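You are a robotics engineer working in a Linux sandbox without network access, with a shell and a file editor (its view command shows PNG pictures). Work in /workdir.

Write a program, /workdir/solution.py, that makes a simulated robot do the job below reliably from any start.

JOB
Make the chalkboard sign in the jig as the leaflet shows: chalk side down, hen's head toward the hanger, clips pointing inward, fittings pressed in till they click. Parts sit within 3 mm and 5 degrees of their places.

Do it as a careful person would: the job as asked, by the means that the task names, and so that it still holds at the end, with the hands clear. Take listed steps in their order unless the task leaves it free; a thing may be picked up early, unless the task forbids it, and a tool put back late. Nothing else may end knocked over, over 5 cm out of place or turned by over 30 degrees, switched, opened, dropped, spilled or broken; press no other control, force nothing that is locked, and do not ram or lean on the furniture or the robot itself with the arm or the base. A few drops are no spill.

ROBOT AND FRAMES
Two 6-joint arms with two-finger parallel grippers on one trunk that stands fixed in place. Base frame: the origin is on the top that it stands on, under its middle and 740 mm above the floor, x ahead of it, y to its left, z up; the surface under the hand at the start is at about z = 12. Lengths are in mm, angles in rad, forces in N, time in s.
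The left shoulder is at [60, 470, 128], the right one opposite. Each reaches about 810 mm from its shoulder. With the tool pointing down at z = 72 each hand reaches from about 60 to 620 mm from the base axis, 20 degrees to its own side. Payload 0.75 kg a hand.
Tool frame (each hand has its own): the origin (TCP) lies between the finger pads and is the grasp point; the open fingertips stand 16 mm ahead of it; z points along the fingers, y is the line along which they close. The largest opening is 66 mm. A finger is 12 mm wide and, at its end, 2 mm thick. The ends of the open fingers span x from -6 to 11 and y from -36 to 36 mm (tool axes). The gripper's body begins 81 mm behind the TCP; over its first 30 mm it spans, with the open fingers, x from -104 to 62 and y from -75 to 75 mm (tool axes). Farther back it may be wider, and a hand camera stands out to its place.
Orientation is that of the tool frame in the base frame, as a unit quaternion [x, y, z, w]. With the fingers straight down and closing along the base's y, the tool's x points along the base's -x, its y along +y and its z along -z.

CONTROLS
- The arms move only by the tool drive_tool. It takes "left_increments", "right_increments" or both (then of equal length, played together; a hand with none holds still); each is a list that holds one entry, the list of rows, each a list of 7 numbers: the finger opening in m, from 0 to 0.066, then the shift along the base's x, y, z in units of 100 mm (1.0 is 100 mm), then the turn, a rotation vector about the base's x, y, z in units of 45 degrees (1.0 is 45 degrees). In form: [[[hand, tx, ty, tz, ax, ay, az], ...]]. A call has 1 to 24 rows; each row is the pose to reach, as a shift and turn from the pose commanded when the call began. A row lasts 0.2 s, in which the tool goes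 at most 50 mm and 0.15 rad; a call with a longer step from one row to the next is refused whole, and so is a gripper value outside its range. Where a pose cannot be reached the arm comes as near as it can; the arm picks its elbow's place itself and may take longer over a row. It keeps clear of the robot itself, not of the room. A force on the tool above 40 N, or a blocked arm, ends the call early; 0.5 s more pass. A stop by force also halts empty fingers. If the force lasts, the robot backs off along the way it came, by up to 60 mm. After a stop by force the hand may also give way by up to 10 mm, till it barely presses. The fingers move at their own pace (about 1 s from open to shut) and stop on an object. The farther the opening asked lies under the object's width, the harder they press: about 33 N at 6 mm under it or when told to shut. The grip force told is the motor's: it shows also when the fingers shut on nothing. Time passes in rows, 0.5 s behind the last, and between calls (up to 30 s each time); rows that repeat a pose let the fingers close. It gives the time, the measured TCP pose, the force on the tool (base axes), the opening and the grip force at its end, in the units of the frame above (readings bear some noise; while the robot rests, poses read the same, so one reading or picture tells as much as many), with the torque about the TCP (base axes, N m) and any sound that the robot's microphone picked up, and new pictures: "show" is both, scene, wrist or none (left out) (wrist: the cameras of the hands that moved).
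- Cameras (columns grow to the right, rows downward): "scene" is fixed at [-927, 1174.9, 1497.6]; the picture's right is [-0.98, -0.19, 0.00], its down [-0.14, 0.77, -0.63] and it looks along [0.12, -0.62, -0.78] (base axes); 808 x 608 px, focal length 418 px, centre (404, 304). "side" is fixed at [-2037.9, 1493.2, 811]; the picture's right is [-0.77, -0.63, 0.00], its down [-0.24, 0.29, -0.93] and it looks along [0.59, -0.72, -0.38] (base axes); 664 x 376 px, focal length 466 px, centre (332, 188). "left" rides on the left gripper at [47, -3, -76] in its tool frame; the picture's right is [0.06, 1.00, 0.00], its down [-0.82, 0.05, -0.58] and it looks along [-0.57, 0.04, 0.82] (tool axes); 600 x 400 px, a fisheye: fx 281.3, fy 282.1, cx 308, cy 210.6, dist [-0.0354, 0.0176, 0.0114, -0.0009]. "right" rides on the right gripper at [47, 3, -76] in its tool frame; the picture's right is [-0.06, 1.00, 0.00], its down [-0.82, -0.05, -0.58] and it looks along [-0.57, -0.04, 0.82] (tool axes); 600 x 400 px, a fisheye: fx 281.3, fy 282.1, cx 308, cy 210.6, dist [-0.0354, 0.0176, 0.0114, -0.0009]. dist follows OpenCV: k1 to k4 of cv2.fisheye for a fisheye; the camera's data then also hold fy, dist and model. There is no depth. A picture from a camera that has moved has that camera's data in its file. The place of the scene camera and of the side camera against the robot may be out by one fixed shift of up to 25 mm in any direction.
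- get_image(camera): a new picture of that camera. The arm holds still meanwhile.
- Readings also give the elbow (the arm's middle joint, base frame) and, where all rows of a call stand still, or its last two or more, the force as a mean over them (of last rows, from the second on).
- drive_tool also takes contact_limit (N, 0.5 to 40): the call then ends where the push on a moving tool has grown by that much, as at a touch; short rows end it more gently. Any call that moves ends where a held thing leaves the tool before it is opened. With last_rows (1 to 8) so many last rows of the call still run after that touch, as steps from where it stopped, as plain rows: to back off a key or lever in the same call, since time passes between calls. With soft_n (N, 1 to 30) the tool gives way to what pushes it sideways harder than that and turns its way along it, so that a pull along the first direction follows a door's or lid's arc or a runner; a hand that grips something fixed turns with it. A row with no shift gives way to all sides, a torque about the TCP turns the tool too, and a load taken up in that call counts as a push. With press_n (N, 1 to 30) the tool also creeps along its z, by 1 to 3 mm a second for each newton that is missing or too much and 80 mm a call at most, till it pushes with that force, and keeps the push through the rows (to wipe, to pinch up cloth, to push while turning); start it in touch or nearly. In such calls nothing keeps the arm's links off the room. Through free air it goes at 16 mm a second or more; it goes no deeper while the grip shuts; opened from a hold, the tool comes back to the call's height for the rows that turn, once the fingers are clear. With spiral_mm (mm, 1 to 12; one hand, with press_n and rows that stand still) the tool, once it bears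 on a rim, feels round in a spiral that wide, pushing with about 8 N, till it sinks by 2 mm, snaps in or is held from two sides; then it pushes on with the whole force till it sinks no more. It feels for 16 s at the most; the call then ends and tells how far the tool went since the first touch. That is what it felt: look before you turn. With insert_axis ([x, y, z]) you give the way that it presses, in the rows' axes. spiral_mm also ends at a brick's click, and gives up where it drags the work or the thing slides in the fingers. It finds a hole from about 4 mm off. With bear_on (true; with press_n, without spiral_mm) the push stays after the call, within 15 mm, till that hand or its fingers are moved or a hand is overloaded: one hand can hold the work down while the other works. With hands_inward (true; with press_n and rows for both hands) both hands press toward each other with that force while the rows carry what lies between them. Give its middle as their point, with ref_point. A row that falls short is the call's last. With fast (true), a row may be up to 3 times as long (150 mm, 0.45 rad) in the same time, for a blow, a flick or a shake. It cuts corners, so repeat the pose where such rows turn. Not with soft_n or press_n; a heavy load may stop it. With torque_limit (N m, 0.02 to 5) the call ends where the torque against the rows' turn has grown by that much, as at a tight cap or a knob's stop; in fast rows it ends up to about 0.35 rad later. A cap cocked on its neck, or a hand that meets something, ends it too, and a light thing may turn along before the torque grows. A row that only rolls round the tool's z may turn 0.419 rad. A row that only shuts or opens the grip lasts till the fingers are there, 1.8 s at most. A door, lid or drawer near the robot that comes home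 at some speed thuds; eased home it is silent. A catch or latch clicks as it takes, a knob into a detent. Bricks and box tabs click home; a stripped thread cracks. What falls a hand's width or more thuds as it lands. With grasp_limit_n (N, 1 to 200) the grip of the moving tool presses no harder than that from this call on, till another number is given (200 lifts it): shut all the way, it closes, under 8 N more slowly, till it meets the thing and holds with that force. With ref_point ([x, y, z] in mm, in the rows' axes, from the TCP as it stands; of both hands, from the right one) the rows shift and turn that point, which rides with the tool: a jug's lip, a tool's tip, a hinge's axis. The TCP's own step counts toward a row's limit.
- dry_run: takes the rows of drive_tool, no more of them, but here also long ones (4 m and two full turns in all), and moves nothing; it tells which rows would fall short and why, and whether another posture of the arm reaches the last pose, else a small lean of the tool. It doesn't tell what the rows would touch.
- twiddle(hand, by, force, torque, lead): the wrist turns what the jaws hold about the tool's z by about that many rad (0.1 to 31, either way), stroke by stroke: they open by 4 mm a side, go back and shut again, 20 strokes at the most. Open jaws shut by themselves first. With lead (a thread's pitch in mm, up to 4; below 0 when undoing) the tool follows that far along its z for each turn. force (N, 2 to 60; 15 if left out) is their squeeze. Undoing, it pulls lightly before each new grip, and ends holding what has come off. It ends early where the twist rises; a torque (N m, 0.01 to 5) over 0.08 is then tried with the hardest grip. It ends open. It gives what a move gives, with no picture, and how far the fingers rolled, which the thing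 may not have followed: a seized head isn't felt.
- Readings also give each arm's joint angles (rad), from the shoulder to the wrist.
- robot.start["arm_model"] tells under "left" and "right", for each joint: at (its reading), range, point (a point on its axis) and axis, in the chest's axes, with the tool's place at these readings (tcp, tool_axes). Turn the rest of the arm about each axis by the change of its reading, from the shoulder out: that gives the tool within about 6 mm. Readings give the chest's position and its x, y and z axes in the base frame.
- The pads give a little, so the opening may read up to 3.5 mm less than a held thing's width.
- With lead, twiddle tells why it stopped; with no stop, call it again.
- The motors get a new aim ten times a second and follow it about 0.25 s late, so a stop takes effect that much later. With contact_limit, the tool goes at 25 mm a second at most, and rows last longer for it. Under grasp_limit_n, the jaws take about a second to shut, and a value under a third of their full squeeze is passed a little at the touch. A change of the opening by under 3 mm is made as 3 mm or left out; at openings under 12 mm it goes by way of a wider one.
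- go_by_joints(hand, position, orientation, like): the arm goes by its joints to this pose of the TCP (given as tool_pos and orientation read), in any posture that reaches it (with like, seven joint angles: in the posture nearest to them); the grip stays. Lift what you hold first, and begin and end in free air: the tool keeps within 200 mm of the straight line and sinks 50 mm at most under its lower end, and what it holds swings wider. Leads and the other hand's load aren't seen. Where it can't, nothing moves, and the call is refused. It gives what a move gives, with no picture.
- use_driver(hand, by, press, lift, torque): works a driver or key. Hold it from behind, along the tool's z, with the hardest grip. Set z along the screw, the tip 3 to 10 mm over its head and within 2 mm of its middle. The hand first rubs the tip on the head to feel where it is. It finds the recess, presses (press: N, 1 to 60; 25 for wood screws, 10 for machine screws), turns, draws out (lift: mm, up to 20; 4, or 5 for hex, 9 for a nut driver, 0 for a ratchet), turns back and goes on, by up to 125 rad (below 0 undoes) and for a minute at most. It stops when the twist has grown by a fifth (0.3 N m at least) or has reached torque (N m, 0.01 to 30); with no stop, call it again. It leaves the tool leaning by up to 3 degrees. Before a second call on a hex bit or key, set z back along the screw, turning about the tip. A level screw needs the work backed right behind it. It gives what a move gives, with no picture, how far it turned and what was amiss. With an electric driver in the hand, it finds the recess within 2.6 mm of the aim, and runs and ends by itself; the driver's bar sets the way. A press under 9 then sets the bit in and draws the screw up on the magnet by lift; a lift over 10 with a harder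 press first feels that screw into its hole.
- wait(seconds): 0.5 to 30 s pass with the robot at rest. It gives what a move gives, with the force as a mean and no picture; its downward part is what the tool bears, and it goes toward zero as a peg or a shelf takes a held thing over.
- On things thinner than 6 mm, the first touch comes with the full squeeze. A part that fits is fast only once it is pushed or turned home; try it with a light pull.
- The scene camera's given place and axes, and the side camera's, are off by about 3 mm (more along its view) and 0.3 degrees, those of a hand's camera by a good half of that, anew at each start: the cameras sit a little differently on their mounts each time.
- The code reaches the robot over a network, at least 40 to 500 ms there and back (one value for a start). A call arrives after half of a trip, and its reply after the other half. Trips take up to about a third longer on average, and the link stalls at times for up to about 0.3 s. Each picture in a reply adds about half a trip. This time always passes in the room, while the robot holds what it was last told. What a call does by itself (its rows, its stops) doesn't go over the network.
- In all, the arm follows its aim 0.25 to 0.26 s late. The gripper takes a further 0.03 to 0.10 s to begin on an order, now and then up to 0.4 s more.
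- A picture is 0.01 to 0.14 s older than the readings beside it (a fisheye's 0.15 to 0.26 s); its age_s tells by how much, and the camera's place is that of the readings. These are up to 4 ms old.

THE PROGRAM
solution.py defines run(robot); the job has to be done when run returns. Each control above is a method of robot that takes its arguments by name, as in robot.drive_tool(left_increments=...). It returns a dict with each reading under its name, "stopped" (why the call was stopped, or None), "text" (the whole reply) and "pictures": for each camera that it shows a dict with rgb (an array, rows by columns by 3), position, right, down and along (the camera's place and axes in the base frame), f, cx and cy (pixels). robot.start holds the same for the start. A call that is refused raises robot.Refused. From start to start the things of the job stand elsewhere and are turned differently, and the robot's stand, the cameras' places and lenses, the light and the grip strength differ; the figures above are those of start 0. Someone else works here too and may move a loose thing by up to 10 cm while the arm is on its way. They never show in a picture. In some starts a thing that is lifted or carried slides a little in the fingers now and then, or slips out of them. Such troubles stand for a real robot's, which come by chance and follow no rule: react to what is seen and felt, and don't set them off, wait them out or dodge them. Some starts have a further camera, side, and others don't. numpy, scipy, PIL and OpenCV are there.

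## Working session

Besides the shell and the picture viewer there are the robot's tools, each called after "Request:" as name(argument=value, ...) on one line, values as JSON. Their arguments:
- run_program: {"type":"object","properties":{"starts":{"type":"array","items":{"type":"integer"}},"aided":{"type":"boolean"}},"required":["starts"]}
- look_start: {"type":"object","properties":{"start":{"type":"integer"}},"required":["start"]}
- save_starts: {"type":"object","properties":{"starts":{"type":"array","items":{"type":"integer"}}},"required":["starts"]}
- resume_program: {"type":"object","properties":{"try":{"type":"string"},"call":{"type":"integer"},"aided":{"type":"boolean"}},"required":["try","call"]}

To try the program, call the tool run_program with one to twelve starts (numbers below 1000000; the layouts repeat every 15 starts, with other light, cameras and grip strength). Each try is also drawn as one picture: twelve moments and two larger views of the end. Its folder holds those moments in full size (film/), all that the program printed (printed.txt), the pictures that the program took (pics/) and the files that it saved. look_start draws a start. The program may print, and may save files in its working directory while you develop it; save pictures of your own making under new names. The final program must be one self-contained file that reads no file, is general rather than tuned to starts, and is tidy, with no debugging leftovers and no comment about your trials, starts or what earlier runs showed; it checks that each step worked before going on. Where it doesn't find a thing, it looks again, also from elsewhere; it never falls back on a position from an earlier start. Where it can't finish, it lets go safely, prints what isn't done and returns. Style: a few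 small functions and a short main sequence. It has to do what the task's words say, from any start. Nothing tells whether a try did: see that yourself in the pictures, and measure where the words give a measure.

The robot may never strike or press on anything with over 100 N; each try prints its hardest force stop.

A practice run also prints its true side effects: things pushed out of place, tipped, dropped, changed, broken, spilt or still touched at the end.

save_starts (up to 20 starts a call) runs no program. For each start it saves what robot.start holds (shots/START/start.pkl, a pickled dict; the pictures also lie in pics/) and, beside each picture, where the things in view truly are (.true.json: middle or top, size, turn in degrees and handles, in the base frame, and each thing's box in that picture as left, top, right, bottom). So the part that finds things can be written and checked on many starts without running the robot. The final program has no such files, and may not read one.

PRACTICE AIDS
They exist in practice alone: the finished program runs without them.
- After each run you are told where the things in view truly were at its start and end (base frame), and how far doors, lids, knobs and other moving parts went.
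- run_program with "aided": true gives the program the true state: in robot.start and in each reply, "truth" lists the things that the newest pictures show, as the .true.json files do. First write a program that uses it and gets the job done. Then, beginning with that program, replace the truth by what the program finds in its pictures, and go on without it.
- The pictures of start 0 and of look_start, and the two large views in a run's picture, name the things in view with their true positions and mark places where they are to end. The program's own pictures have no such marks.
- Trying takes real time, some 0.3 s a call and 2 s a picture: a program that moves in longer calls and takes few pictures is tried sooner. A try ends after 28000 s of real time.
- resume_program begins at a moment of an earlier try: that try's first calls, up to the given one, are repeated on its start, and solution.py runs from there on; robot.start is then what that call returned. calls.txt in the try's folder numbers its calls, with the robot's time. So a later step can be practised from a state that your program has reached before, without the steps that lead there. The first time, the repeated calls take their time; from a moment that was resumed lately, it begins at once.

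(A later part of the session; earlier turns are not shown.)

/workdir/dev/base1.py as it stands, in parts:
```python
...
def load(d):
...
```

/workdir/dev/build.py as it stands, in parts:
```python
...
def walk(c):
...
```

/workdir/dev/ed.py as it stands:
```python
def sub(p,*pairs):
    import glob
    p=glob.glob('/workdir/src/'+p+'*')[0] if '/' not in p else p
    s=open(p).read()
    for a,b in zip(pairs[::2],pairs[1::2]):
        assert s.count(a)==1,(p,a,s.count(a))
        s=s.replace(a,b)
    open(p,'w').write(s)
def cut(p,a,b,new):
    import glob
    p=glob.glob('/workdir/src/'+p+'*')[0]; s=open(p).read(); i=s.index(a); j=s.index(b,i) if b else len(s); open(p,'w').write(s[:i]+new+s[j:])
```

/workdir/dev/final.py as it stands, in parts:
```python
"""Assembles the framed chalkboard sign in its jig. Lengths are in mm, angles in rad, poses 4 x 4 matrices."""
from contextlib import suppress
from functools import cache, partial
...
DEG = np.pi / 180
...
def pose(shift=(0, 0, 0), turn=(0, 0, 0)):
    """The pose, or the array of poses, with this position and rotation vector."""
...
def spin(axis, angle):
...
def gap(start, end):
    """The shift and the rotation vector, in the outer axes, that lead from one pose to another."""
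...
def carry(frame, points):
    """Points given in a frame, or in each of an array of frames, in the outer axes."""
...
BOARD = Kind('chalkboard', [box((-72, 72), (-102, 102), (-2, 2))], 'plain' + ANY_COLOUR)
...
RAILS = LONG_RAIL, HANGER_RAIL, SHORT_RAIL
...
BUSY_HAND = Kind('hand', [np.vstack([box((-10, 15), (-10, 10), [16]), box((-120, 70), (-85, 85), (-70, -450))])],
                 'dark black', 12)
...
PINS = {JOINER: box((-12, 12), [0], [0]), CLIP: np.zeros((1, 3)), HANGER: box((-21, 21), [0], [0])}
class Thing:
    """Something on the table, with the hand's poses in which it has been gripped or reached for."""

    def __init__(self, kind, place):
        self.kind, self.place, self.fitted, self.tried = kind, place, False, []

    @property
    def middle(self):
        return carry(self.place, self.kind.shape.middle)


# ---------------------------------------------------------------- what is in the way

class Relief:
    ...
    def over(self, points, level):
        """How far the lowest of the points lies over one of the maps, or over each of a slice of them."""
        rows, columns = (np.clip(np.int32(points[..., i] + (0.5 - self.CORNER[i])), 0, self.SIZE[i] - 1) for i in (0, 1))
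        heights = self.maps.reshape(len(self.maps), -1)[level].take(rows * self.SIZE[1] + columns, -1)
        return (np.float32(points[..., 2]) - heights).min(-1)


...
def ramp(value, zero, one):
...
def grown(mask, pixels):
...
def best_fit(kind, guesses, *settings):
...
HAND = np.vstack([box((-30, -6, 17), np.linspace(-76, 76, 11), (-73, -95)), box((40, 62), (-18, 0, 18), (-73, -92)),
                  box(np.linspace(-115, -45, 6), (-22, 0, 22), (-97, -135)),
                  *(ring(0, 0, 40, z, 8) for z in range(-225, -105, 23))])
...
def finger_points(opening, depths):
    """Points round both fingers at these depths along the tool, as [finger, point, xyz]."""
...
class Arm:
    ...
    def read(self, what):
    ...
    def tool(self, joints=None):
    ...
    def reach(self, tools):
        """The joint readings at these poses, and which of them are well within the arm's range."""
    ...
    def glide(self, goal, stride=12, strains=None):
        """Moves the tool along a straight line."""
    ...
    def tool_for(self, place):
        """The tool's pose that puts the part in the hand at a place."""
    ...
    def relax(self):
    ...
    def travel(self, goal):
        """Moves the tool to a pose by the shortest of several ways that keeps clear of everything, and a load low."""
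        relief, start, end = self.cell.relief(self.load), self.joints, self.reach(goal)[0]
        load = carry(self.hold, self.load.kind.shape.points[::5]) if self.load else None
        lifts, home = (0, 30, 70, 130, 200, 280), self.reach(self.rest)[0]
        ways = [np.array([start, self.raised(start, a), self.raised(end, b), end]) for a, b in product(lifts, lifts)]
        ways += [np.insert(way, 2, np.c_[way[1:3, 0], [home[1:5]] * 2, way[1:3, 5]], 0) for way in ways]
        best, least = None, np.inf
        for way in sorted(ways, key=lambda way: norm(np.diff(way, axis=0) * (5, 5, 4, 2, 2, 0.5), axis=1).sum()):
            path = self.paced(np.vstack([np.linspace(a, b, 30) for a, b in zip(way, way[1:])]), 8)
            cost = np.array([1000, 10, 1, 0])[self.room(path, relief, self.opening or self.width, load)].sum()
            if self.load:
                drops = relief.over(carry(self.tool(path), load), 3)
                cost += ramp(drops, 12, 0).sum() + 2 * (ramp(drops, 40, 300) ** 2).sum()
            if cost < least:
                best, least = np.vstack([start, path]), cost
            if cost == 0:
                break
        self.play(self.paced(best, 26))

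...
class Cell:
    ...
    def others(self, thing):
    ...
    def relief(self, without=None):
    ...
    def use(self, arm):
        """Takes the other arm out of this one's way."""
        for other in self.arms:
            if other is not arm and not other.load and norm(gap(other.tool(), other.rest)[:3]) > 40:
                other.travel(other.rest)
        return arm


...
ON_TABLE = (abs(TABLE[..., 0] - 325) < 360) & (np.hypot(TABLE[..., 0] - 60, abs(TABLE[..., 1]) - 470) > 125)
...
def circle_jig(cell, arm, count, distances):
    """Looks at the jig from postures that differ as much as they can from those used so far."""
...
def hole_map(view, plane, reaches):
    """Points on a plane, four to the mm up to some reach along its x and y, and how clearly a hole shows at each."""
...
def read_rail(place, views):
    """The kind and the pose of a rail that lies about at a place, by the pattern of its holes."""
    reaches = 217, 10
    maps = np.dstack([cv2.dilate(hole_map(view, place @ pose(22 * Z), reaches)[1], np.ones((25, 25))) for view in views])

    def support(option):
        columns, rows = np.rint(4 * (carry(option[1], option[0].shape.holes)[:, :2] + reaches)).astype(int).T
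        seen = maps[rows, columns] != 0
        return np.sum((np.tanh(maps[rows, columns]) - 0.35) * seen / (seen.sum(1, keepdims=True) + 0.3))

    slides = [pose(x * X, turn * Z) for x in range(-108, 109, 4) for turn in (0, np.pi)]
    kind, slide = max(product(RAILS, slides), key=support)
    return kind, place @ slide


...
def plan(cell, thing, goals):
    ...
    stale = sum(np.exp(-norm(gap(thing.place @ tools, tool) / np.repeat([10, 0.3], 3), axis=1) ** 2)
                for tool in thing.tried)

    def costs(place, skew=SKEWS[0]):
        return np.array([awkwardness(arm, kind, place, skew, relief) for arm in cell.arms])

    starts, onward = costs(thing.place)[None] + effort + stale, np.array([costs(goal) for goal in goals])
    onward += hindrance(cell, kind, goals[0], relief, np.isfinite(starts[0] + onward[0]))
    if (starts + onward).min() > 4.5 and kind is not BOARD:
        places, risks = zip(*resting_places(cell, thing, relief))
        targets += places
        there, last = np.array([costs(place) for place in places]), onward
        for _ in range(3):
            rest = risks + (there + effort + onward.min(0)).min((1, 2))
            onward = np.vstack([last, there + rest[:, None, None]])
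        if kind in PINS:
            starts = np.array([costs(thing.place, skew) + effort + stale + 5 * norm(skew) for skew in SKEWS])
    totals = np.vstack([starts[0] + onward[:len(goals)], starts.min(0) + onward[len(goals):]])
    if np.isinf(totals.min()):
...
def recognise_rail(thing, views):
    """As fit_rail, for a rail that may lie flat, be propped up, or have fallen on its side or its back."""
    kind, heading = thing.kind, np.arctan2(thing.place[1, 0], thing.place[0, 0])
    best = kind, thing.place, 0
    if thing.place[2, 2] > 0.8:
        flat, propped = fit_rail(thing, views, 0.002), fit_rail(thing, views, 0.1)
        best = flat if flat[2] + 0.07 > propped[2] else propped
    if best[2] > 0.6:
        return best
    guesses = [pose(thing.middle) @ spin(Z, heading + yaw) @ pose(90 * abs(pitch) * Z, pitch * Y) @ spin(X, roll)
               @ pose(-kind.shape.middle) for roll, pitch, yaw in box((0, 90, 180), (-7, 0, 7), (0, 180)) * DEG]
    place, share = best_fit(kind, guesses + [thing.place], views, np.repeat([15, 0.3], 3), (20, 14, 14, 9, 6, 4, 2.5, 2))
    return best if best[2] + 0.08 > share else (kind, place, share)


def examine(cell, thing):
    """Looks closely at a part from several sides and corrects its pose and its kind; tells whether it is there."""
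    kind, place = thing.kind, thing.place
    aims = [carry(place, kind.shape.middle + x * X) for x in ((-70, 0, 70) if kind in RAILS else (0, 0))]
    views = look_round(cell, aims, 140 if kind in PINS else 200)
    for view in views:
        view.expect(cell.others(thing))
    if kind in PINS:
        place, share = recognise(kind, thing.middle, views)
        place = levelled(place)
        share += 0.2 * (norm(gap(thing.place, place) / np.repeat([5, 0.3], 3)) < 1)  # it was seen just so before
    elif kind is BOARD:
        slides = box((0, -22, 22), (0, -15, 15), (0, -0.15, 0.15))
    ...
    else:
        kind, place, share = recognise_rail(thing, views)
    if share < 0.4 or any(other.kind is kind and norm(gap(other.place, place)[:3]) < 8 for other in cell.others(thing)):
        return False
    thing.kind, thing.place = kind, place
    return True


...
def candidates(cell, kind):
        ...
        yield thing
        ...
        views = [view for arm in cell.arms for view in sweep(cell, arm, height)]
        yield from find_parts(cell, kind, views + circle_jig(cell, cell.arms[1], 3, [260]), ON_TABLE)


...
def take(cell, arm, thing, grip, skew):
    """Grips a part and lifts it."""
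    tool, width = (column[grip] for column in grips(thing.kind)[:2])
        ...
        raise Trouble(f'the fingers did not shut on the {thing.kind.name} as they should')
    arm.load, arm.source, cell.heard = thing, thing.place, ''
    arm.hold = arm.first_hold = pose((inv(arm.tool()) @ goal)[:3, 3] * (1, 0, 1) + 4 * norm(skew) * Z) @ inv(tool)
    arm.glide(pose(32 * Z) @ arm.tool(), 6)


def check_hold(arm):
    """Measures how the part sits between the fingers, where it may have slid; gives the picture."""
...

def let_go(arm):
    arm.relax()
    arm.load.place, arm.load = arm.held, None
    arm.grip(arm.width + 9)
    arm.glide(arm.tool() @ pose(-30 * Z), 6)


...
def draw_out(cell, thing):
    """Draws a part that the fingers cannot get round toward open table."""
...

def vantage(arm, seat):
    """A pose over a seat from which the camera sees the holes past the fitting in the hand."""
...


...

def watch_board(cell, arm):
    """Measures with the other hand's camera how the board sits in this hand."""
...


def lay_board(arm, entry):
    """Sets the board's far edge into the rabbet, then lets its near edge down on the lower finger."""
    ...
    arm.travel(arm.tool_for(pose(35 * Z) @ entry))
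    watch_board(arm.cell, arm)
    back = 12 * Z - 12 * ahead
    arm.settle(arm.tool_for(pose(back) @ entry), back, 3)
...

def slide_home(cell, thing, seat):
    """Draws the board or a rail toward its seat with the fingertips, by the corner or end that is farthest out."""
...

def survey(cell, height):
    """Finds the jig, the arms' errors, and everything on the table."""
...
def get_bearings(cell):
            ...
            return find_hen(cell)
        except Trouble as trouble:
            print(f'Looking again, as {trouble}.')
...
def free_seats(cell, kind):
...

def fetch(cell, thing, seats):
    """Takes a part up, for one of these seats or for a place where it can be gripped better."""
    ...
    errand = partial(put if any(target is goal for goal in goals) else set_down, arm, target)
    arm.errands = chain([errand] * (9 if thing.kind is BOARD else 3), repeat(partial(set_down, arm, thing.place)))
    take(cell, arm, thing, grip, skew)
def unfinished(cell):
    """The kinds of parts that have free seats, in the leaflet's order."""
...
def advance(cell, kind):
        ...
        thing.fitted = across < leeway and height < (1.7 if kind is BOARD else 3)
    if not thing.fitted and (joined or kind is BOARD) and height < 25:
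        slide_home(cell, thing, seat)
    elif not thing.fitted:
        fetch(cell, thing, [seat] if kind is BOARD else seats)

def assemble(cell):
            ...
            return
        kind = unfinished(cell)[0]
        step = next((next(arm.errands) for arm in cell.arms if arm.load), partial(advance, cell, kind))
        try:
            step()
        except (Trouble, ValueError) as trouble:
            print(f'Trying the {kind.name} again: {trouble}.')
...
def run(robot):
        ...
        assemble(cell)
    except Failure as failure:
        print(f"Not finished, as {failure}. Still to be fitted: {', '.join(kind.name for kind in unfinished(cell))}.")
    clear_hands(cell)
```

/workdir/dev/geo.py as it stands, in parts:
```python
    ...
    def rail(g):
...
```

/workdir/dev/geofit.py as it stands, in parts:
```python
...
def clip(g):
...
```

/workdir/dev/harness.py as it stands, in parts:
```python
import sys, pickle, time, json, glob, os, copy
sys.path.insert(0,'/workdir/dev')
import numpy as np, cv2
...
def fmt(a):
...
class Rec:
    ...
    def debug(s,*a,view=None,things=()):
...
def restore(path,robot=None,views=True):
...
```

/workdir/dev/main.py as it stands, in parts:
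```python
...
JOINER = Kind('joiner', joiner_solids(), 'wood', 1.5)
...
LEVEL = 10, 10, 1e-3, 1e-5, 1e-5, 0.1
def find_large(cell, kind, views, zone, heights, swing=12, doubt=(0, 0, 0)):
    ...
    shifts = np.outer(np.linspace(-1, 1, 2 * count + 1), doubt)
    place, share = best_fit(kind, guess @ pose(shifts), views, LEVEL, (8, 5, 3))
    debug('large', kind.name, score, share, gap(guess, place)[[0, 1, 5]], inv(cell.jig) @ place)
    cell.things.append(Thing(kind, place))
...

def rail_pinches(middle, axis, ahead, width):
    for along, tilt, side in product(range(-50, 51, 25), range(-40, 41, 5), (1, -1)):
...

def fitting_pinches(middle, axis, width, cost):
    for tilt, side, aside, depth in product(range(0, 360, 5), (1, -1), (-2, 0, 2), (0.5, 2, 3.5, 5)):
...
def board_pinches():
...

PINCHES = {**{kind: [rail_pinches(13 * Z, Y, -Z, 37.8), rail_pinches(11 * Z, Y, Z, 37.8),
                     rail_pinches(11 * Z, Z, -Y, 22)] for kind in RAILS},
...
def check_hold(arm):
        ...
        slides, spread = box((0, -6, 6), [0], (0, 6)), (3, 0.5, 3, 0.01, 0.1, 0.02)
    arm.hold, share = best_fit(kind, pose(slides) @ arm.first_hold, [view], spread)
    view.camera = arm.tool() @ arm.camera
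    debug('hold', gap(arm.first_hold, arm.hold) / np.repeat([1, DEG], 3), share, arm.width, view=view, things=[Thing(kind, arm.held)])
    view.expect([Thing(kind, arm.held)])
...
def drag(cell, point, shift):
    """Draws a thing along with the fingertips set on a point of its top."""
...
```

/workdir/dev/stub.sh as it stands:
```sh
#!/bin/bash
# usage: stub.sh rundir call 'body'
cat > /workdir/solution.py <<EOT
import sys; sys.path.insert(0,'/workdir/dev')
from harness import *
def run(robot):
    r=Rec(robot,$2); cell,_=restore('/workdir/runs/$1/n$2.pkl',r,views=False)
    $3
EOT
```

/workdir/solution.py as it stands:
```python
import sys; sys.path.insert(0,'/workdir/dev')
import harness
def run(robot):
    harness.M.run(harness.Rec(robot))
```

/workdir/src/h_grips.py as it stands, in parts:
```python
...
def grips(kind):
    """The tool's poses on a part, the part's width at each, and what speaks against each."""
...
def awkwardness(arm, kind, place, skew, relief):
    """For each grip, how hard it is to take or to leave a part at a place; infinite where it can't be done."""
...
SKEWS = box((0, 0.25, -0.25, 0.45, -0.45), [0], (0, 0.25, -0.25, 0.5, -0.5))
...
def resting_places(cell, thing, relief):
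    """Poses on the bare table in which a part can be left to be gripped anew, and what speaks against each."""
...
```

View /workdir/v/a.png

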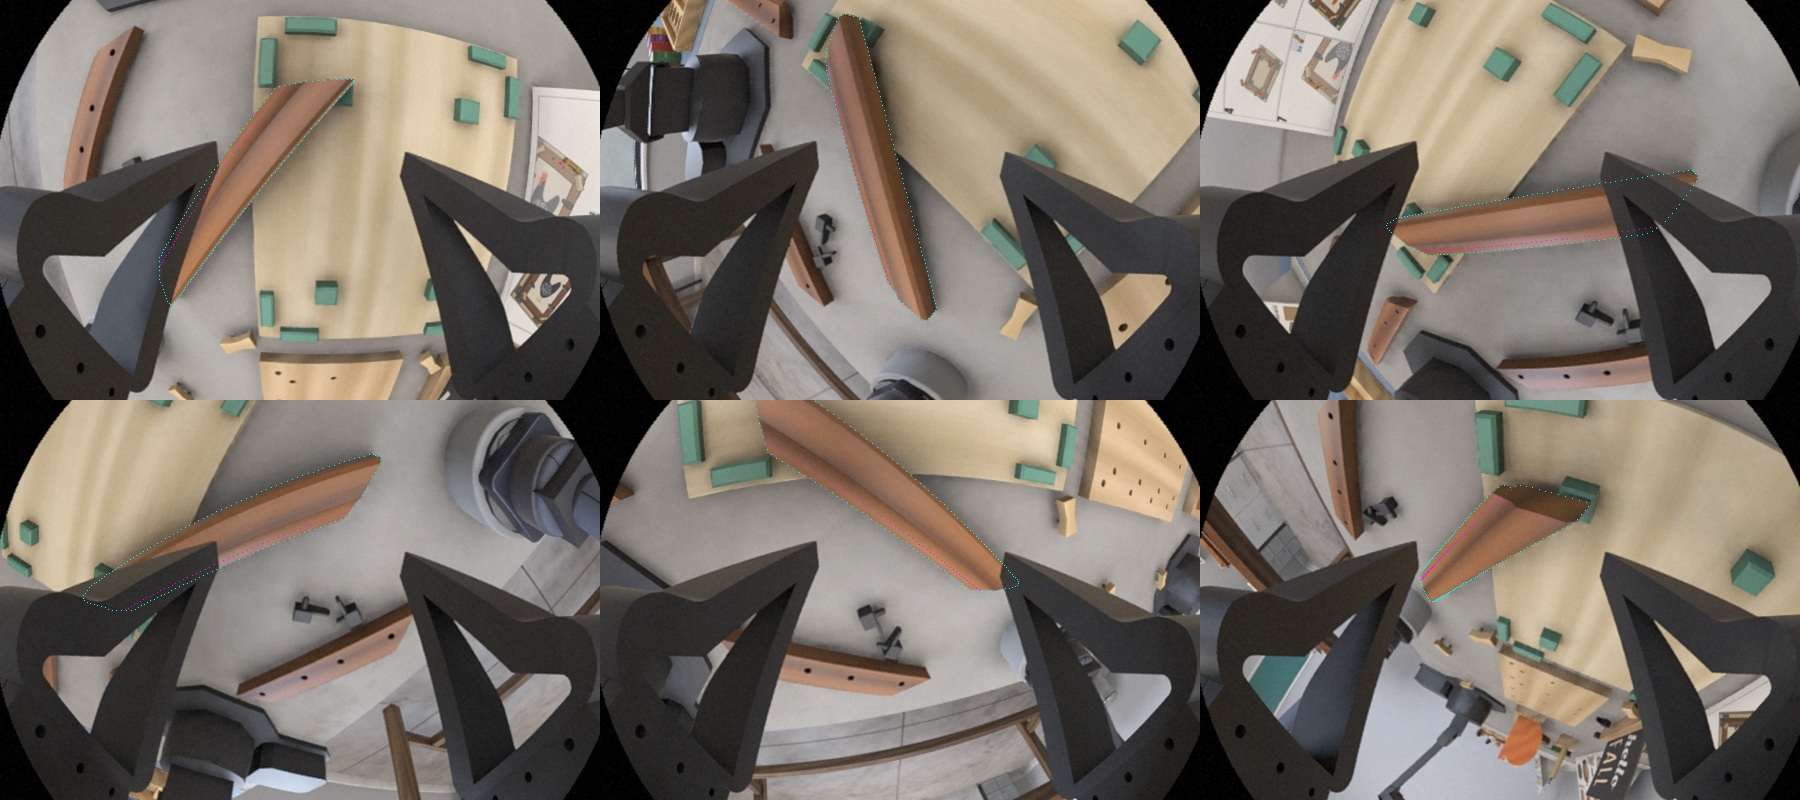

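```bash
cd /workdir; cat > /tmp/e.py <<'E'
import sys; sys.path.insert(0,'/workdir/dev')
from ed import *
sub('a_',"from contextlib import suppress","from contextlib import contextmanager, suppress")
sub('e_',"cost = np.array([1000, 10, 1, 0])","cost = np.array([2000, 50, 1, 0])",
"cost += ramp(drops, 12, 0).sum() + 2 * (ramp(drops, 40, 300) ** 2).sum()\n            debug('way', cost, path)\n","cost += np.sum(3 * ramp(drops, 12, 0) + 2 * ramp(drops, 40, 300) ** 2)\n")
open('/workdir/src/h_grips.py','a').write('''def plan_handover(cell, rail, seats):
    """The easiest way to turn a rail over by passing it upright from hand to hand, or None if there is none.

    Gives the first arm and its grip, the rail's pose where the hands meet, the second grip, and the target."""
    relief, (tools, _, effort) = cell.relief(rail), grips(rail.kind)
    targets = seats + [place for place, _ in resting_places(cell, rail, relief)]
    crowding = np.where(abs(tools[:, None, 0, 3] - tools[:, 0, 3]) > 70, effort[:, None] + effort, np.inf)
    meetings = [pose((x, 0, 210), turn * DEG * Z) @ spin(Y, end * DEG)
                for x, turn, end in product((200, 300), range(0, 360, 15), (90, -90))]
    best, least = None, np.inf

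    def costs(arm, place):
        return awkwardness(arm, rail.kind, place, SKEWS[0], relief)

    for giver, taker in cell.arms, cell.arms[::-1]:
        first, last = costs(giver, rail.place), np.array([costs(taker, target) for target in targets])
        for meeting in meetings:
            camera_up = np.where((meeting @ tools)[:, 2, 0] > 0.85, 0, np.inf)
            totals = crowding + np.add.outer(first + costs(giver, meeting) + camera_up,
                                             last.min(0) + costs(taker, meeting) + camera_up)
            if totals.min() < least:
                grip, regrip = np.unravel_index(totals.argmin(), totals.shape)
                best, least = (giver, grip, meeting, regrip, targets[last[:, regrip].argmin()]), totals.min()
    debug('handover', least, best)
    return best


''')
sub('i_','''    arm.load, arm.source, cell.heard = thing, thing.place, \'\'
''','''    if arm.other.load is thing:
        let_go(arm.other, 90)
    arm.load, arm.source, cell.heard = thing, thing.place, \'\'
''','"""Grips a part and lifts it."""','"""Grips a part and lifts it, off the table or out of the other hand."""',
'''def let_go(arm):
    arm.relax()
    arm.load.place, arm.load = arm.held, None
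    arm.grip(arm.width + 9)
    arm.glide(arm.tool() @ pose(-30 * Z), 6)
''','''def let_go(arm, retreat=30):
    arm.relax()
    arm.load.place, arm.load = arm.held, None
    arm.grip(arm.width + 9)
    arm.glide(arm.tool() @ pose(-retreat * Z), 6)


@contextmanager
def held_out(arm):
    """Lets the other arm work at the part in this hand, clear of the hand, and then sends it away."""
    arm.load.place = arm.held
    arm.cell.things.append(Thing(BUSY_HAND, arm.tool()))
    try:
        yield arm.load
    finally:
        with suppress(Trouble):
            arm.cell.use(arm)
        arm.cell.things.pop()
''',"circle_jig(cell, cell.arms[1], 3, [260]), ON_TABLE)","circle_jig(cell, cell.arms[1], 3, [260]), grown(ON_TABLE, 5))")
sub('e_','''    @property
    def width(self):''','''    @property
    def other(self):
        return self.cell.arms[self.side > 0]

    @property
    def width(self):''','''        for other in self.arms:
            if other is not arm and not other.load and norm(gap(other.tool(), other.rest)[:3]) > 40:
                other.travel(other.rest)
''','''        if not arm.other.load and norm(gap(arm.other.tool(), arm.other.rest)[:3]) > 40:
            arm.other.travel(arm.other.rest)
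''')
cut('j_','def watch_board','def lay_board','')
sub('j_','''    watch_board(arm.cell, arm)
''','''    with held_out(arm) as board:
        examine(arm.cell, board)
    arm.hold = inv(arm.tool()) @ board.place
''','''def vantage(arm, seat):''','''def hand_over(giver, meeting, grip, target):
    """Holds a rail out to the other hand, which takes it by its holed side."""
    cell, taker = giver.cell, giver.other
    giver.travel(giver.tool_for(meeting))
    check_hold(giver)
    taker.errands = errands(taker, partial(lay_rail, taker, target), 3, target)
    with held_out(giver) as rail:
        take(cell, taker, rail, grip, SKEWS[0])
    taker.source = target
    cell.use(taker)


def vantage(arm, seat):''','''def fetch(cell, thing, seats):''','''def errands(arm, errand, tries, refuge):
    """What an arm does for as long as it holds a part: a few tries at an errand, then it puts the part down."""
    return chain([errand] * tries, repeat(partial(set_down, arm, refuge)))


def turn_over(cell, rail, seats):
    """Takes up a rail that lies on its side or its holes, to pass it to the other hand."""
    move = plan_handover(cell, rail, seats)
    if not move:
        return draw_out(cell, rail)
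    arm, grip, *onward = move
    arm.errands = errands(arm, partial(hand_over, arm, *onward), 3, rail.place)
    take(cell, arm, rail, grip, SKEWS[0])


def fetch(cell, thing, seats):''',
"arm.errands = chain([errand] * (9 if thing.kind is BOARD else 3), repeat(partial(set_down, arm, thing.place)))","arm.errands = errands(arm, errand, 9 if thing.kind is BOARD else 3, thing.place)",
'''    if not thing.fitted and (joined or kind is BOARD) and height < 25:
        slide_home(cell, thing, seat)
    elif not thing.fitted:
''','''    if thing.fitted:
        return
    if (joined or kind is BOARD) and height < 25:
        slide_home(cell, thing, seat)
    elif kind in RAILS and thing.place[2, 2] < 0.6:
        turn_over(cell, thing, seats)
    else:
''','''        kind = unfinished(cell)[0]
        step =''','''        kind = unfinished(cell)[0]
        if cell.readings['time'] > PATIENCE:
            break
        step =''','''def survey(cell, height):''','''PATIENCE = 3900  # seconds after which the job is given up


def survey(cell, height):''')
E
python3 /tmp/e.py && python3 dev/build.py && cd dev && cat > t49.py <<'E'
from harness import *
d='/workdir/runs/044_start53'
cell,_=restore(d+'/n106.pkl',views=False)
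t=min((x for x in cell.things if x.kind in RAILS),key=lambda x:norm(x.middle-(218,188,20)))
print(len(grips(t.kind)[0]),np.unique(grips(t.kind)[1],return_counts=True))
for p in pickle.load(open('/tmp/p53.pkl','rb')),pose((300,400,22),.3*Z)@spin(X,np.pi),pose((300,400,19),.3*Z)@spin(X,np.pi/2),pose((300,180,31),1.3*Z)@spin(X,np.pi/2):
    t.place=p; c=time.time(); m=plan_handover(cell,t,free_seats(cell,t.kind))
    if not m: print('none'); continue
    a,g,meet,g2,tg=m; T=grips(t.kind)[0]
    print(a.name,'%.0fs'%(time.time()-c),fmt(meet),'tool',(meet@T[g])[:3,3],(meet@T[g])[:3,2],a.reach(meet@T[g])[0],'\n   taker',(meet@T[g2])[:3,3],(meet@T[g2])[:3,2],a.other.reach(meet@T[g2])[0],fmt(tg))
    H=np.vstack([HAND,*finger_points(47,(-58,-44,-30,-12,0,16))]); A,B=carry(meet@T[g],H),carry(meet@T[g2],H); R=carry(meet,t.kind.shape.points)
    print('   hands apart',norm(A[:,None]-B,axis=2).min(),'body-rail',norm(A[:len(HAND),None]-R,axis=2).min(),norm(B[:len(HAND),None]-R,axis=2).min())
E
python3 t49.py; awk 'length>120{print FILENAME": "FNR}' final.py
```

```text
510 (array([22. , 37.8]), array([170, 340]))
left 5s <[200.   0. 210.] [ 45. -90.   0.]> tool [198.79  -1.21 161.9 ] [-0.61 -0.61 -0.5 ] [-0.91  0.36  1.63 -1.19  1.26 -1.25] 
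   taker [184.24 -15.76 236.9 ] [ 0.61  0.61 -0.5 ] [ 1.58 -0.04  1.94 -1.17  0.75 -1.7 ] <[214.7 183.6  12. ] [-89.6   0.    0. ]>
   hands apart 38.77967420922318 body-rail 30.722618429301995 32.53620633632304
left 4s <[200.   0. 210.] [ 45. -90.   0.]> tool [198.79  -1.21 161.9 ] [-0.61 -0.61 -0.5 ] [-0.91  0.36  1.63 -1.19  1.26 -1.25] 
   taker [184.24 -15.76 236.9 ] [ 0.61  0.61 -0.5 ] [ 1.58 -0.04  1.94 -1.17  0.75 -1.7 ] <[214.7 183.6  12. ] [-89.6   0.    0. ]>
   hands apart 38.77967420922318 body-rail 30.722618429301995 32.53620633632304
left 4s <[200.   0. 210.] [ 45. -90.   0.]> tool [185.65  -1.21 161.9 ] [ 0.61 -0.61 -0.5 ] [-1.54  0.1   2.02  1.33  0.65  1.35] 
   taker [184.24 -15.76 236.9 ] [ 0.61  0.61 -0.5 ] [ 1.58 -0.04  1.94 -1.17  0.75 -1.7 ] <[214.7 183.6  12. ] [-89.6   0.    0. ]>
   hands apart 5.7666697837586804 body-rail 22.852220627352448 32.53620633632304
left 4s <[200.   0. 210.] [ 45. -90.   0.]> tool [185.65  -1.21 161.9 ] [ 0.61 -0.61 -0.5 ] [-1.54  0.1   2.02  1.33  0.65  1.35] 
   taker [184.24 -15.76 236.9 ] [ 0.61  0.61 -0.5 ] [ 1.58 -0.04  1.94 -1.17  0.75 -1.7 ] <[214.7 183.6  12. ] [-89.6   0.    0. ]>
   hands apart 5.7666697837586804 body-rail 22.852220627352448 32.53620633632304
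final.py: 254
final.py: 1061
final.py: 1281
<sys>:0: UserWarning: Gimbal lock detected. Setting third angle to zero since it is not possible to uniquely determine all angles.
```

```bash
cd /workdir; cat > /tmp/e.py <<'E'
import sys; sys.path.insert(0,'/workdir/dev')
from ed import *
sub('h_',"tools[:, 0, 3]) > 70,","tools[:, 0, 3]) > 90,")
sub('c_','''        rows, columns = (np.clip(np.int32(points[..., i] + (0.5 - self.CORNER[i])), 0, self.SIZE[i] - 1) for i in (0, 1))
        heights = self.maps.reshape(len(self.maps), -1)[level].take(rows * self.SIZE[1] + columns, -1)
''','''        x, y = (np.clip(np.int32(points[..., i] + (0.5 - self.CORNER[i])), 0, self.SIZE[i] - 1) for i in (0, 1))
        heights = self.maps.reshape(len(self.maps), -1)[level].take(x * self.SIZE[1] + y, -1)
''')
sub('g_','''    reaches = 217, 10
    maps = np.dstack([cv2.dilate(hole_map(view, place @ pose(22 * Z), reaches)[1], np.ones((25, 25))) for view in views])
''','''    top, reaches = place @ pose(22 * Z), (217, 10)
    maps = np.dstack([cv2.dilate(hole_map(view, top, reaches)[1], np.ones((25, 25))) for view in views])
''')
sub('i_','''    place, share = best_fit(kind, guesses + [thing.place], views, np.repeat([15, 0.3], 3), (20, 14, 14, 9, 6, 4, 2.5, 2))
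''','''    spread, reaches = np.repeat([15, 0.3], 3), (20, 14, 14, 9, 6, 4, 2.5, 2)
    place, share = best_fit(kind, guesses + [thing.place], views, spread, reaches)
''')
E
python3 /tmp/e.py && python3 dev/build.py && cd dev && python3 t49.py 2>/dev/null; awk 'length>120{print FILENAME": "FNR}' final.py; cd ..; dev/stub.sh 044_start53 106 'steps(cell,4)'; python3 -c "import solution"
```

```text
510 (array([22. , 37.8]), array([170, 340]))
left 5s <[200.   0. 210.] [ 45. -90.   0.]> tool [198.79  -1.21 161.9 ] [-0.61 -0.61 -0.5 ] [-0.91  0.36  1.63 -1.19  1.26 -1.25] 
   taker [184.24 -15.76 261.9 ] [ 0.61  0.61 -0.5 ] [ 1.58 -0.06  1.88 -1.09  0.79 -1.81] <[214.7 183.6  12. ] [-89.6   0.    0. ]>
   hands apart 36.390311836989646 body-rail 30.722618429301995 33.74932102017988
left 5s <[200.   0. 210.] [ 45. -90.   0.]> tool [198.79  -1.21 161.9 ] [-0.61 -0.61 -0.5 ] [-0.91  0.36  1.63 -1.19  1.26 -1.25] 
   taker [184.24 -15.76 261.9 ] [ 0.61  0.61 -0.5 ] [ 1.58 -0.06  1.88 -1.09  0.79 -1.81] <[214.7 183.6  12. ] [-89.6   0.    0. ]>
   hands apart 36.390311836989646 body-rail 30.722618429301995 33.74932102017988
left 5s <[200.   0. 210.] [ 45. -90.   0.]> tool [185.65  -1.21 161.9 ] [ 0.61 -0.61 -0.5 ] [-1.54  0.1   2.02  1.33  0.65  1.35] 
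   taker [184.24 -15.76 261.9 ] [ 0.61  0.61 -0.5 ] [ 1.58 -0.06  1.88 -1.09  0.79 -1.81] <[214.7 183.6  12. ] [-89.6   0.    0. ]>
   hands apart 10.242480667982084 body-rail 22.852220627352448 33.74932102017988
left 4s <[200.   0. 210.] [ 45. -90.   0.]> tool [185.65  -1.21 161.9 ] [ 0.61 -0.61 -0.5 ] [-1.54  0.1   2.02  1.33  0.65  1.35] 
   taker [184.24 -15.76 261.9 ] [ 0.61  0.61 -0.5 ] [ 1.58 -0.06  1.88 -1.09  0.79 -1.81] <[214.7 183.6  12. ] [-89.6   0.    0. ]>
   hands apart 10.242480667982084 body-rail 22.852220627352448 33.74932102017988
```

```bash
cd /workdir; cat > /tmp/e.py <<'E'
import sys; sys.path.insert(0,'/workdir/dev')
from ed import *
cut('h_','def rail_pinches','def fitting_pinches','''def rail_pinches(height, ahead):
    for along, tilt, side in product(range(-50, 51, 25), range(-40, 41, 5), (1, -1)):
        yield (along, 0, height), side * Y, ahead, tilt, (0, 7), 37.8, abs(along) / 150


''')
cut('h_',"PINCHES = {","           JOINER:",'''PINCHES = {**{kind: [rail_pinches(13, -Z), rail_pinches(11, Z)] for kind in RAILS}, BOARD: [board_pinches()],
''')
sub('j_','''    """Takes up a rail that lies on its side or its holes, to pass it to the other hand."""
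''','''    """Tips a rail over that lies on its side; takes one up that lies on its holes, to pass it to the other hand."""
    if rail.place[2, 1] > 0.8:
        return drag(cell, carry(rail.place, np.array([0, 9, 33])), -40 * rail.place[:3, 2] * (1, 1, 0))
''')
E
python3 /tmp/e.py && python3 dev/build.py && python3 -c "import solution" && echo ok
```

```text
ok
```

Request:
resume_program(try="044_start53", call=106)

```text
start 53: the program ran to its end; ended at 484 s after 74 calls; force stops 0; side effects: none; picture: runs/045_start53/film.png
truly, at the start (base frame, mm): long rail middle [205.0, 519.0, 11.0], turned -88.0 degrees; short rail middle [359.0, 516.0, 11.0], turned -98.0 degrees; long rail middle [511.0, 547.0, 11.0], turned -61.0 degrees; hanger rail middle [6.0, 249.0, 11.0], turned 66.0 degrees; hen chalkboard middle [425.0, -135.0, 78.0], turned -90.0 degrees; bow tie joiner middle [154.0, 18.0, 11.0], turned -21.0 degrees; bow tie joiner middle [386.0, -25.0, 11.0], turned 86.0 degrees; retaining clip middle [420.0, -296.0, 7.0], turned -169.0 degrees; retaining clip middle [380.0, -169.0, 7.0], turned 4.0 degrees; picture hanger middle [503.0, -247.0, 11.0], turned -145.0 degrees; threaded post middle [375.0, -500.0, 83.0], turned -90.0 degrees; orange pumpkin slat middle [256.0, -451.0, 78.0], turned 0.0 degrees; cream pumpkin slat middle [255.0, -486.0, 78.0], turned 0.0 degrees; orange pumpkin slat middle [255.0, -527.0, 78.0], turned 0.0 degrees; cream pumpkin slat middle [255.0, -404.0, 78.0], turned 0.0 degrees; pumpkin stem middle [400.0, -590.0, 24.0], turned -90.0 degrees
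truly, at the end (base frame, mm): long rail middle [205.0, 519.0, 11.0], turned -88.0 degrees; short rail middle [359.0, 516.0, 11.0], turned -98.0 degrees; long rail middle [214.0, 180.0, 23.0], turned -90.0 degrees; hanger rail middle [6.0, 249.0, 11.0], turned 66.0 degrees; hen chalkboard middle [425.0, -135.0, 78.0], turned -90.0 degrees; bow tie joiner middle [154.0, 18.0, 11.0], turned -21.0 degrees; bow tie joiner middle [386.0, -25.0, 11.0], turned 86.0 degrees; bow tie joiner middle [64.0, -331.0, 11.0], turned -10.0 degrees; retaining clip middle [420.0, -296.0, 7.0], turned -169.0 degrees; retaining clip middle [380.0, -169.0, 7.0], turned 4.0 degrees; threaded post middle [375.0, -500.0, 83.0], turned -90.0 degrees; cream pumpkin slat middle [255.0, -486.0, 78.0], turned 0.0 degrees; orange pumpkin slat middle [255.0, -527.0, 78.0], turned 0.0 degrees; orange pumpkin slat middle [256.0, -451.0, 78.0], turned 0.0 degrees; cream pumpkin slat middle [255.0, -404.0, 78.0], turned 0.0 degrees; orange pumpkin slat middle [255.0, -363.0, 78.0], turned 0.0 degrees
```

```bash
cd /workdir; grep -v "approach" $(ls -d runs/* | tail -1)/dbg.txt | cut -c1-170
```

```text
[113 31s/7] examine long rail <[194.2 165.2  41. ] [-104.     0.6  163. ]> 0.10 [ -23.92  -22.46   18.77  -19.31 -160.37   -4.27]
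[123 71s/13] large long rail 0.97 0.25 [1.3  0.15 0.02] <[-147.1    1.     0. ] [53. -0. -0.]>
[129 97s/18] examine long rail <[154.3 174.9  23.1] [-127.1    2.4  149.7]> 0.50 [   0.97   -9.21   23.1  -137.8   101.97   46.37]
[129 97s/18] misfit 159.14 19.03
[129 100s/21] handover inf None
[132 116s/22]  settle 0 [ 0.86 -0.1   1.98 -0.42 -0.01 -0.07] (-0.20 -0.30 5.00)
[137 130s/22] CHECKPOINT
[144 157s/28] examine long rail <[161.5 153.4  31.4] [-130.1    5.  -174.6]> 0.66 [  1.42   4.99   8.28 -20.22 -29.41  -5.28]
[144 157s/28] misfit 147.64 31.98
[144 160s/31] handover 4.76 (<main.Arm object at 0x7f0cbbb0cad0> 174 <[200.   0. 210.] [ 45. -90.   0.]> 141 <[214.7 183.6  12. ] [-89.6   0.    0. ]>)
[148 184s/32] take [-0.31 -0.36  0.01 -0.03  0.03 -0.06] 0.56
[149 186s/32]  settle 0 [-0.48  0.07  0.11  0.16  0.16 -0.01] (-0.80 -1.50 4.00)
[151 191s/32] gripped 37.80 37.70 31.90 [-0.25  0.61  0.97 -0.08 -0.09  0.31]
[152 195s/32] CHECKPOINT
[154 209s/33] hold [-6.69  0.31  3.8  -0.21  1.17 -0.6 ] 0.39 37.70
[157 231s/33] take [-0.8  -1.   -0.01  0.22 -0.14 -0.64] 0.47
[158 236s/33]  settle 0 [ 0.61 -1.   -0.81 -0.3  -0.14 -0.26] (-0.70 -6.70 -1.80)
[159 240s/33]  settle 1 [ 1.03 -0.39 -1.07 -0.    0.08 -0.18] (-0.20 -7.70 -1.30)
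[160 245s/33]  settle 2 [-0.19 -0.09 -0.27 -0.23 -0.07  0.09] (-0.70 -6.90 -2.50)
[162 252s/33] gripped 37.80 37.70 32.80 [-0.76 -0.49 -0.9   0.09 -0.12 -0.01]
[167 277s/34] CHECKPOINT
[170 300s/35] hold [ 5.25 -0.16  0.1   0.07  1.3   0.27] 0.66 37.70
[171 305s/35]  settle 0 [-1.71 -0.3   0.67 -0.05 -0.09 -0.06] (-0.60 0.30 3.20)
[172 310s/35]  settle 0 [-0.08  0.21  1.09  0.21 -0.04  0.04] (0.10 1.70 2.50)
[174 316s/35] laid [ 0.62  0.51 -0.07  0.43  0.07 -0.17] (-1.80 -2.80 5.80)
[177 322s/35] CHECKPOINT
```

```bash
cd /workdir; cat > /tmp/e.py <<'E'
import sys; sys.path.insert(0,'/workdir/dev')
from ed import *
sub('i_','''        share += 0.2 * (norm(gap(thing.place, place) / np.repeat([5, 0.3], 3)) < 1)  # it was seen just so before
''','',
'''    if share < 0.4 or any(other.kind is kind and norm(gap(other.place, place)[:3]) < 8 for other in cell.others(thing)):
        return False
''','''    confirmed = kind in PINS and norm(gap(thing.place, place) / np.repeat([5, 0.3], 3)) < 1
    double = any(other.kind is kind and norm(gap(other.place, place)[:3]) < 8 for other in cell.others(thing))
    if double or share < (0.2 if confirmed else 0.3 if kind in RAILS else 0.4):
        return False
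''')
sub('j_',"        except (Trouble, ValueError) as trouble:","        except Trouble as trouble:",
'''    except Failure as failure:
        print(f"Not finished, as {failure}. Still''','''    except (Failure, ValueError) as failure:
        print(f"Not finished: {failure}. Still''')
sub('h_','''    if (starts + onward).min() > 4.5 and kind is not BOARD:
        places, risks = zip(*resting_places(cell, thing, relief))
''','''    if (starts + onward).min() > 4.5 and kind is not BOARD and (rests := resting_places(cell, thing, relief)):
        places, risks = zip(*rests)
''')
E
python3 /tmp/e.py && python3 dev/build.py; grep -h TROUBLE runs/03[38]*/dbg.txt runs/044*/dbg.txt | cut -d' ' -f4-12 | sed 's/[0-9]\+/N/g' | sort | uniq -c | sort -rn; python3 - <<'E'
import ast,re,builtins
s=open('/workdir/dev/final.py').read(); t=ast.parse(s)
names=[n.name for n in ast.walk(t) if isinstance(n,(ast.FunctionDef,ast.ClassDef))]+[a.asname or a.name for n in ast.walk(t) if isinstance(n,(ast.Import,ast.ImportFrom)) for a in n.names]+[x.id for n in t.body if isinstance(n,ast.Assign) for y in n.targets for x in ast.walk(y) if isinstance(x,ast.Name)]
print('unused',[n for n in names if len(re.findall(r'\b%s\b'%n,s))<2])
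stores={n.id for n in ast.walk(t) if isinstance(n,ast.Name) and isinstance(n.ctx,ast.Store)}|{a.arg for a in ast.walk(t) if isinstance(a,ast.arg)}|set(names)|set(dir(builtins))
print('undefined',{n.id for n in ast.walk(t) if isinstance(n,ast.Name)}-stores)
for f in ast.walk(t):
    if isinstance(f,ast.FunctionDef):
        N=[n for n in ast.walk(f) if isinstance(n,ast.Name)]
        u={n.id for n in N if isinstance(n.ctx,ast.Store)}-{n.id for n in N if isinstance(n.ctx,ast.Load)}-{'_'}
        if u: print(f.name,u)
print(len(s.splitlines()),'lines; debug:',s.count('debug'),'long:',[i+1 for i,l in enumerate(s.splitlines()) if len(l)>120], re.findall(r'#.*',s))
E
grep -v "approach\|CHECK" runs/044_start43/dbg.txt | grep -B8 -A16 -m1 TROUBLE | cut -c1-150
```

```text
    391 operands could not be broadcast together with shapes (N,N,N)
     20 the left arm was stopped (stopped in row N
     12 something is in the way of the left hand
      5 the fingers do not get round the hanger
      5 something is in the way of the right hand
      4 the clip is not where it was
      3 the long rail is not where it was
      2 the fingers did not shut on the clip as
      1 the right arm was stopped (stopped in row N
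      1 the joiner is not where it was
      1 the hanger rail is not where it was
      1 the fingers do not get round the joiner
      1 the fingers did not shut on the joiner as
      1 the fingers did not shut on the hanger as
      1 the chalkboard is not where it was
unused ['run']
undefined {'failure', 'refusal', 'trouble'}
find_large {'share'}
check_hold {'share'}
1771 lines; debug: 0 long: [] ['# ---------------------------------------------------------------- geometry', '# ---------------------------------------------------------------- the kit and the bench', "# The parts' poses in the jig, in the leaflet's order, and the roots of the fittings' pins.", '# ---------------------------------------------------------------- what is in the way', '# ---------------------------------------------------------------- pictures', '# ---------------------------------------------------------------- the arms', "# the joints' zeros", "# the shoulder's pose", "# the camera's pose", '# ---------------------------------------------------------------- looking round', '# ---------------------------------------------------------------- finding the small parts', '# ---------------------------------------------------------------- ways to hold a part', '# ---------------------------------------------------------------- picking up and putting down', '# ---------------------------------------------------------------- fitting the parts', '# ---------------------------------------------------------------- the job', '# seconds after which the job is given up']
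[202 1171s/104]  settle 0 [-0.13  0.04 -0.15 -0.01  0.01 -0.16] (1.50 -1.20 2.70)
[204 1178s/104] gripped 37.80 37.50 30.20 [ 0.89  0.06 -0.46 -0.02  0.02  0.07]
[208 1205s/104] hold [-0.34  0.29 -0.89  0.17  0.05 -0.52] 0.71 37.50
[209 1213s/104]  settle 0 [ 0.03  1.07 -6.72  0.26 -0.06  0.1 ] (7.40 -25.00 -3.90)
[210 1220s/104]  settle 1 [-0.41  0.2  -2.63  0.66  0.1  -0.01] (6.20 -23.00 -2.70)
[211 1227s/104]  settle 0 [ 1.86  0.17  3.44 -0.23 -0.58 -0.2 ] (3.60 -12.10 1.90)
[212 1232s/104]  settle 1 [-0.53  0.17  3.73 -0.53 -0.34 -0.07] (-1.10 2.80 2.40)
[213 1238s/104]  settle 2 [-0.15 -0.65  4.31 -0.72 -0.08  0.1 ] (0.10 -1.90 1.60)
[213 1238s/104] TROUBLE something is in the way of the left hand
[217 1251s/105] hold [-1.12  0.05  1.41 -0.02  4.02 -0.29] 0.70 37.50
[218 1259s/105]  settle 0 [-0.15  0.46 -1.22  0.08  0.15 -0.07] (8.00 -24.00 -3.00)
[219 1265s/105]  settle 0 [ 1.49 -0.04  7.35 -0.57 -0.11  0.08] (-0.20 -0.70 3.10)
[220 1272s/105]  settle 1 [-0.41  0.42 -3.13 -0.67 -0.28  0.05] (2.00 -8.40 2.30)
[221 1280s/105]  settle 2 [-0.65  0.66 -0.14 -0.47  0.1   0.12] (2.30 -6.10 1.80)
[222 1287s/105]  settle 3 [ 0.42 -0.2   4.64 -0.71 -0.12  0.15] (0.50 -1.60 3.00)
[222 1287s/105] TROUBLE something is in the way of the left hand
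[226 1301s/105] hold [-1.14  0.22  3.1   0.04  8.76 -0.36] 0.70 37.50
[227 1310s/105]  settle 0 [-0.5   0.77 -7.99  0.21  0.23  0.26] (9.50 -25.10 -2.70)
[228 1318s/105]  settle 1 [-0.25 -0.37 -1.3   0.69  0.39 -0.21] (7.50 -21.60 -1.60)
[229 1325s/105]  settle 0 [ 1.71  0.03  6.26 -0.59 -0.49 -0.21] (6.10 -17.40 -1.10)
[230 1334s/105]  settle 1 [-0.62  0.95 -2.71 -0.36 -0.38  0.22] (4.40 -8.50 0.60)
[231 1341s/106]  settle 2 [-0.3   1.3  -5.51 -0.43 -0.39  0.08] (-0.70 5.40 -2.00)
[232 1348s/106]  settle 3 [ 0.06 -0.11  0.77 -0.26 -0.37 -0.11] (1.50 -5.70 0.80)
[235 1361s/106] laid [-1.92 -0.9  -0.6  -1.19 -0.79 -0.13] (6.60 -16.80 9.60)
[245 1399s/108] examine short rail <[346.4 -84.8  11.8] [ 0.1 -0.1 -0. ]> 0.76 [ 0.38  0.17  0.33  1.2   0.91 -0.06]
```

```bash
cd /workdir; cat > /tmp/e.py <<'E'
import sys; sys.path.insert(0,'/workdir/dev')
from ed import *
sub('f_',"    place, share = best_fit(kind, guess @ pose(shifts), views, LEVEL, (8, 5, 3))\n    debug('large', kind.name, score, share,","    place = best_fit(kind, guess @ pose(shifts), views, LEVEL, (8, 5, 3))[0]\n    debug('large', kind.name, score,")
sub('i_',"arm.hold, share = best_fit(kind, pose(slides) @ arm.first_hold, [view], spread)","arm.hold = best_fit(kind, pose(slides) @ arm.first_hold, [view], spread)[0]","np.repeat([1, DEG], 3), share, arm.width, view=view","np.repeat([1, DEG], 3), arm.width, view=view")
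E
python3 /tmp/e.py && python3 dev/build.py && cp dev/final.py solution.py && cp dev/final.py /tmp/final_A.py && python3 -c "import solution" && sed -n '/^def errands/,$p' solution.py && (cd dev; timeout 200 python3 replay.py 044_start40 120 2>&1 | grep -v "main.py\|^$" | tail -14 | cut -c1-150)
```

```text
def errands(arm, errand, tries, refuge):
    """What an arm does for as long as it holds a part: a few tries at an errand, then it puts the part down."""
    return chain([errand] * tries, repeat(partial(set_down, arm, refuge)))


def turn_over(cell, rail, seats):
    """Tips a rail over that lies on its side; takes one up that lies on its holes, to pass it to the other hand."""
    if rail.place[2, 1] > 0.8:
        return drag(cell, carry(rail.place, np.array([0, 9, 33])), -40 * rail.place[:3, 2] * (1, 1, 0))
    move = plan_handover(cell, rail, seats)
    if not move:
        return draw_out(cell, rail)
    arm, grip, *onward = move
    arm.errands = errands(arm, partial(hand_over, arm, *onward), 3, rail.place)
    take(cell, arm, rail, grip, SKEWS[0])


def fetch(cell, thing, seats):
    """Takes a part up, for one of these seats or for a place where it can be gripped better."""
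    goals = [seat @ BOARD_ENTRY for seat in seats] if thing.kind is BOARD else seats
    move = plan(cell, thing, goals)
    if not move and thing.kind is BOARD:
        raise Trouble('there is no way to grip the chalkboard')
    if not move:
        return draw_out(cell, thing)
    arm, grip, skew, target = move
    put = plug if thing.kind in PINS else lay_board if thing.kind is BOARD else lay_rail
    errand = partial(put if any(target is goal for goal in goals) else set_down, arm, target)
    arm.errands = errands(arm, errand, 9 if thing.kind is BOARD else 3, thing.place)
    take(cell, arm, thing, grip, skew)


def unfinished(cell):
    """The kinds of parts that have free seats, in the leaflet's order."""
    return [kind for kind in SEATS if cell.jig is None or free_seats(cell, kind)]


def advance(cell, kind):
    """Looks at a loose part of a kind and does the next thing that it needs."""
    seats, thing = free_seats(cell, kind), pick_out(cell, kind)
    seat = min(seats, key=lambda seat: misfit(thing, seat))
    across, height = misfit(thing, seat)
    joined = kind in RAILS and any(other.kind is JOINER and other.fitted and norm(other.middle - seat[:3, 3]) < 150
                                   for other in cell.things)
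    if kind in PINS:
        thing.fitted = across < 3 and clicked(cell, thing)
    else:
        leeway = min(2.2 + 0.5 * len(thing.tried) + joined, 3.5)
        thing.fitted = across < leeway and height < (1.7 if kind is BOARD else 3)
    if thing.fitted:
        return
    if (joined or kind is BOARD) and height < 25:
        slide_home(cell, thing, seat)
    elif kind in RAILS and thing.place[2, 2] < 0.6:
        turn_over(cell, thing, seats)
    else:
        fetch(cell, thing, [seat] if kind is BOARD else seats)


def assemble(cell):
    """Goes on with the first kind of part that is unfinished, till there is none."""
    for _ in range(180):
        if not unfinished(cell):
            return
        kind = unfinished(cell)[0]
        if cell.readings['time'] > PATIENCE:
            break
        step = next((next(arm.errands) for arm in cell.arms if arm.load), partial(advance, cell, kind))
        try:
            step()
        except Trouble as trouble:
            print(f'Trying the {kind.name} again: {trouble}.')
            with suppress(Trouble):
                back_off(cell)
    raise Failure(f'a {kind.name} does not go into its place')


def clear_hands(cell):
    """Puts back what a hand still holds, and takes both hands away."""
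    for arm in cell.arms:
        with suppress(Trouble):
            if arm.load:
                set_down(arm, arm.source)
        with suppress(Trouble):
            if arm.load:
                let_go(arm)
            arm.travel(arm.rest)


def run(robot):
    cell = Cell(robot)
    try:
        get_bearings(cell)
        assemble(cell)
    except (Failure, ValueError) as failure:
        print(f"Not finished: {failure}. Still to be fitted: {', '.join(kind.name for kind in unfinished(cell))}.")
    clear_hands(cell)
89 288MB hen 21 [ 475.32 -222.17  105.43]
92 288MB examine long rail <[199.6 238.3  -0.6] [73.5  0.   0.1]> 0.75 [ 0.03 -0.22 -0.55  0.03  0.12 -0.07]
92 288MB misfit 344.29 -12.50
93 288MB plan long rail 1.70 1.60 0 2 0 37.80 0.00 lean (0.12 0.00) [0. 0. 0.] <[263.2  29.9  12. ] [-90.   0.   0.]>
93 288MB take [-0.17 -0.17 -0.07  0.02 -0.04  0.08] 0.68
93 288MB gripped 37.80 37.40 32.50 [ 0.03 -0.68  0.57 -0.17 -0.03  0.38]
95 288MB hold [-0.18  0.14 -0.02  0.19  0.19 -0.09] 37.40
95 288MB laid [ 0.07  0.19 -0.79 -0.03 -0.2  -0.05] (-0.20 1.70 6.80)
99 288MB examine long rail <[262.7  30.6  11.4] [-90.   0.  -0.]> 0.66 [-0.43  0.51  0.15  0.05  0.25  0.08]
99 288MB misfit 0.87 -0.59
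         7938919 function calls (7937657 primitive calls) in 87.547 seconds
   Ordered by: cumulative time
   List reduced from 157 to 45 due to restriction <45>
   ncalls  tottime  percall  cumtime  percall filename:lineno(function)
```

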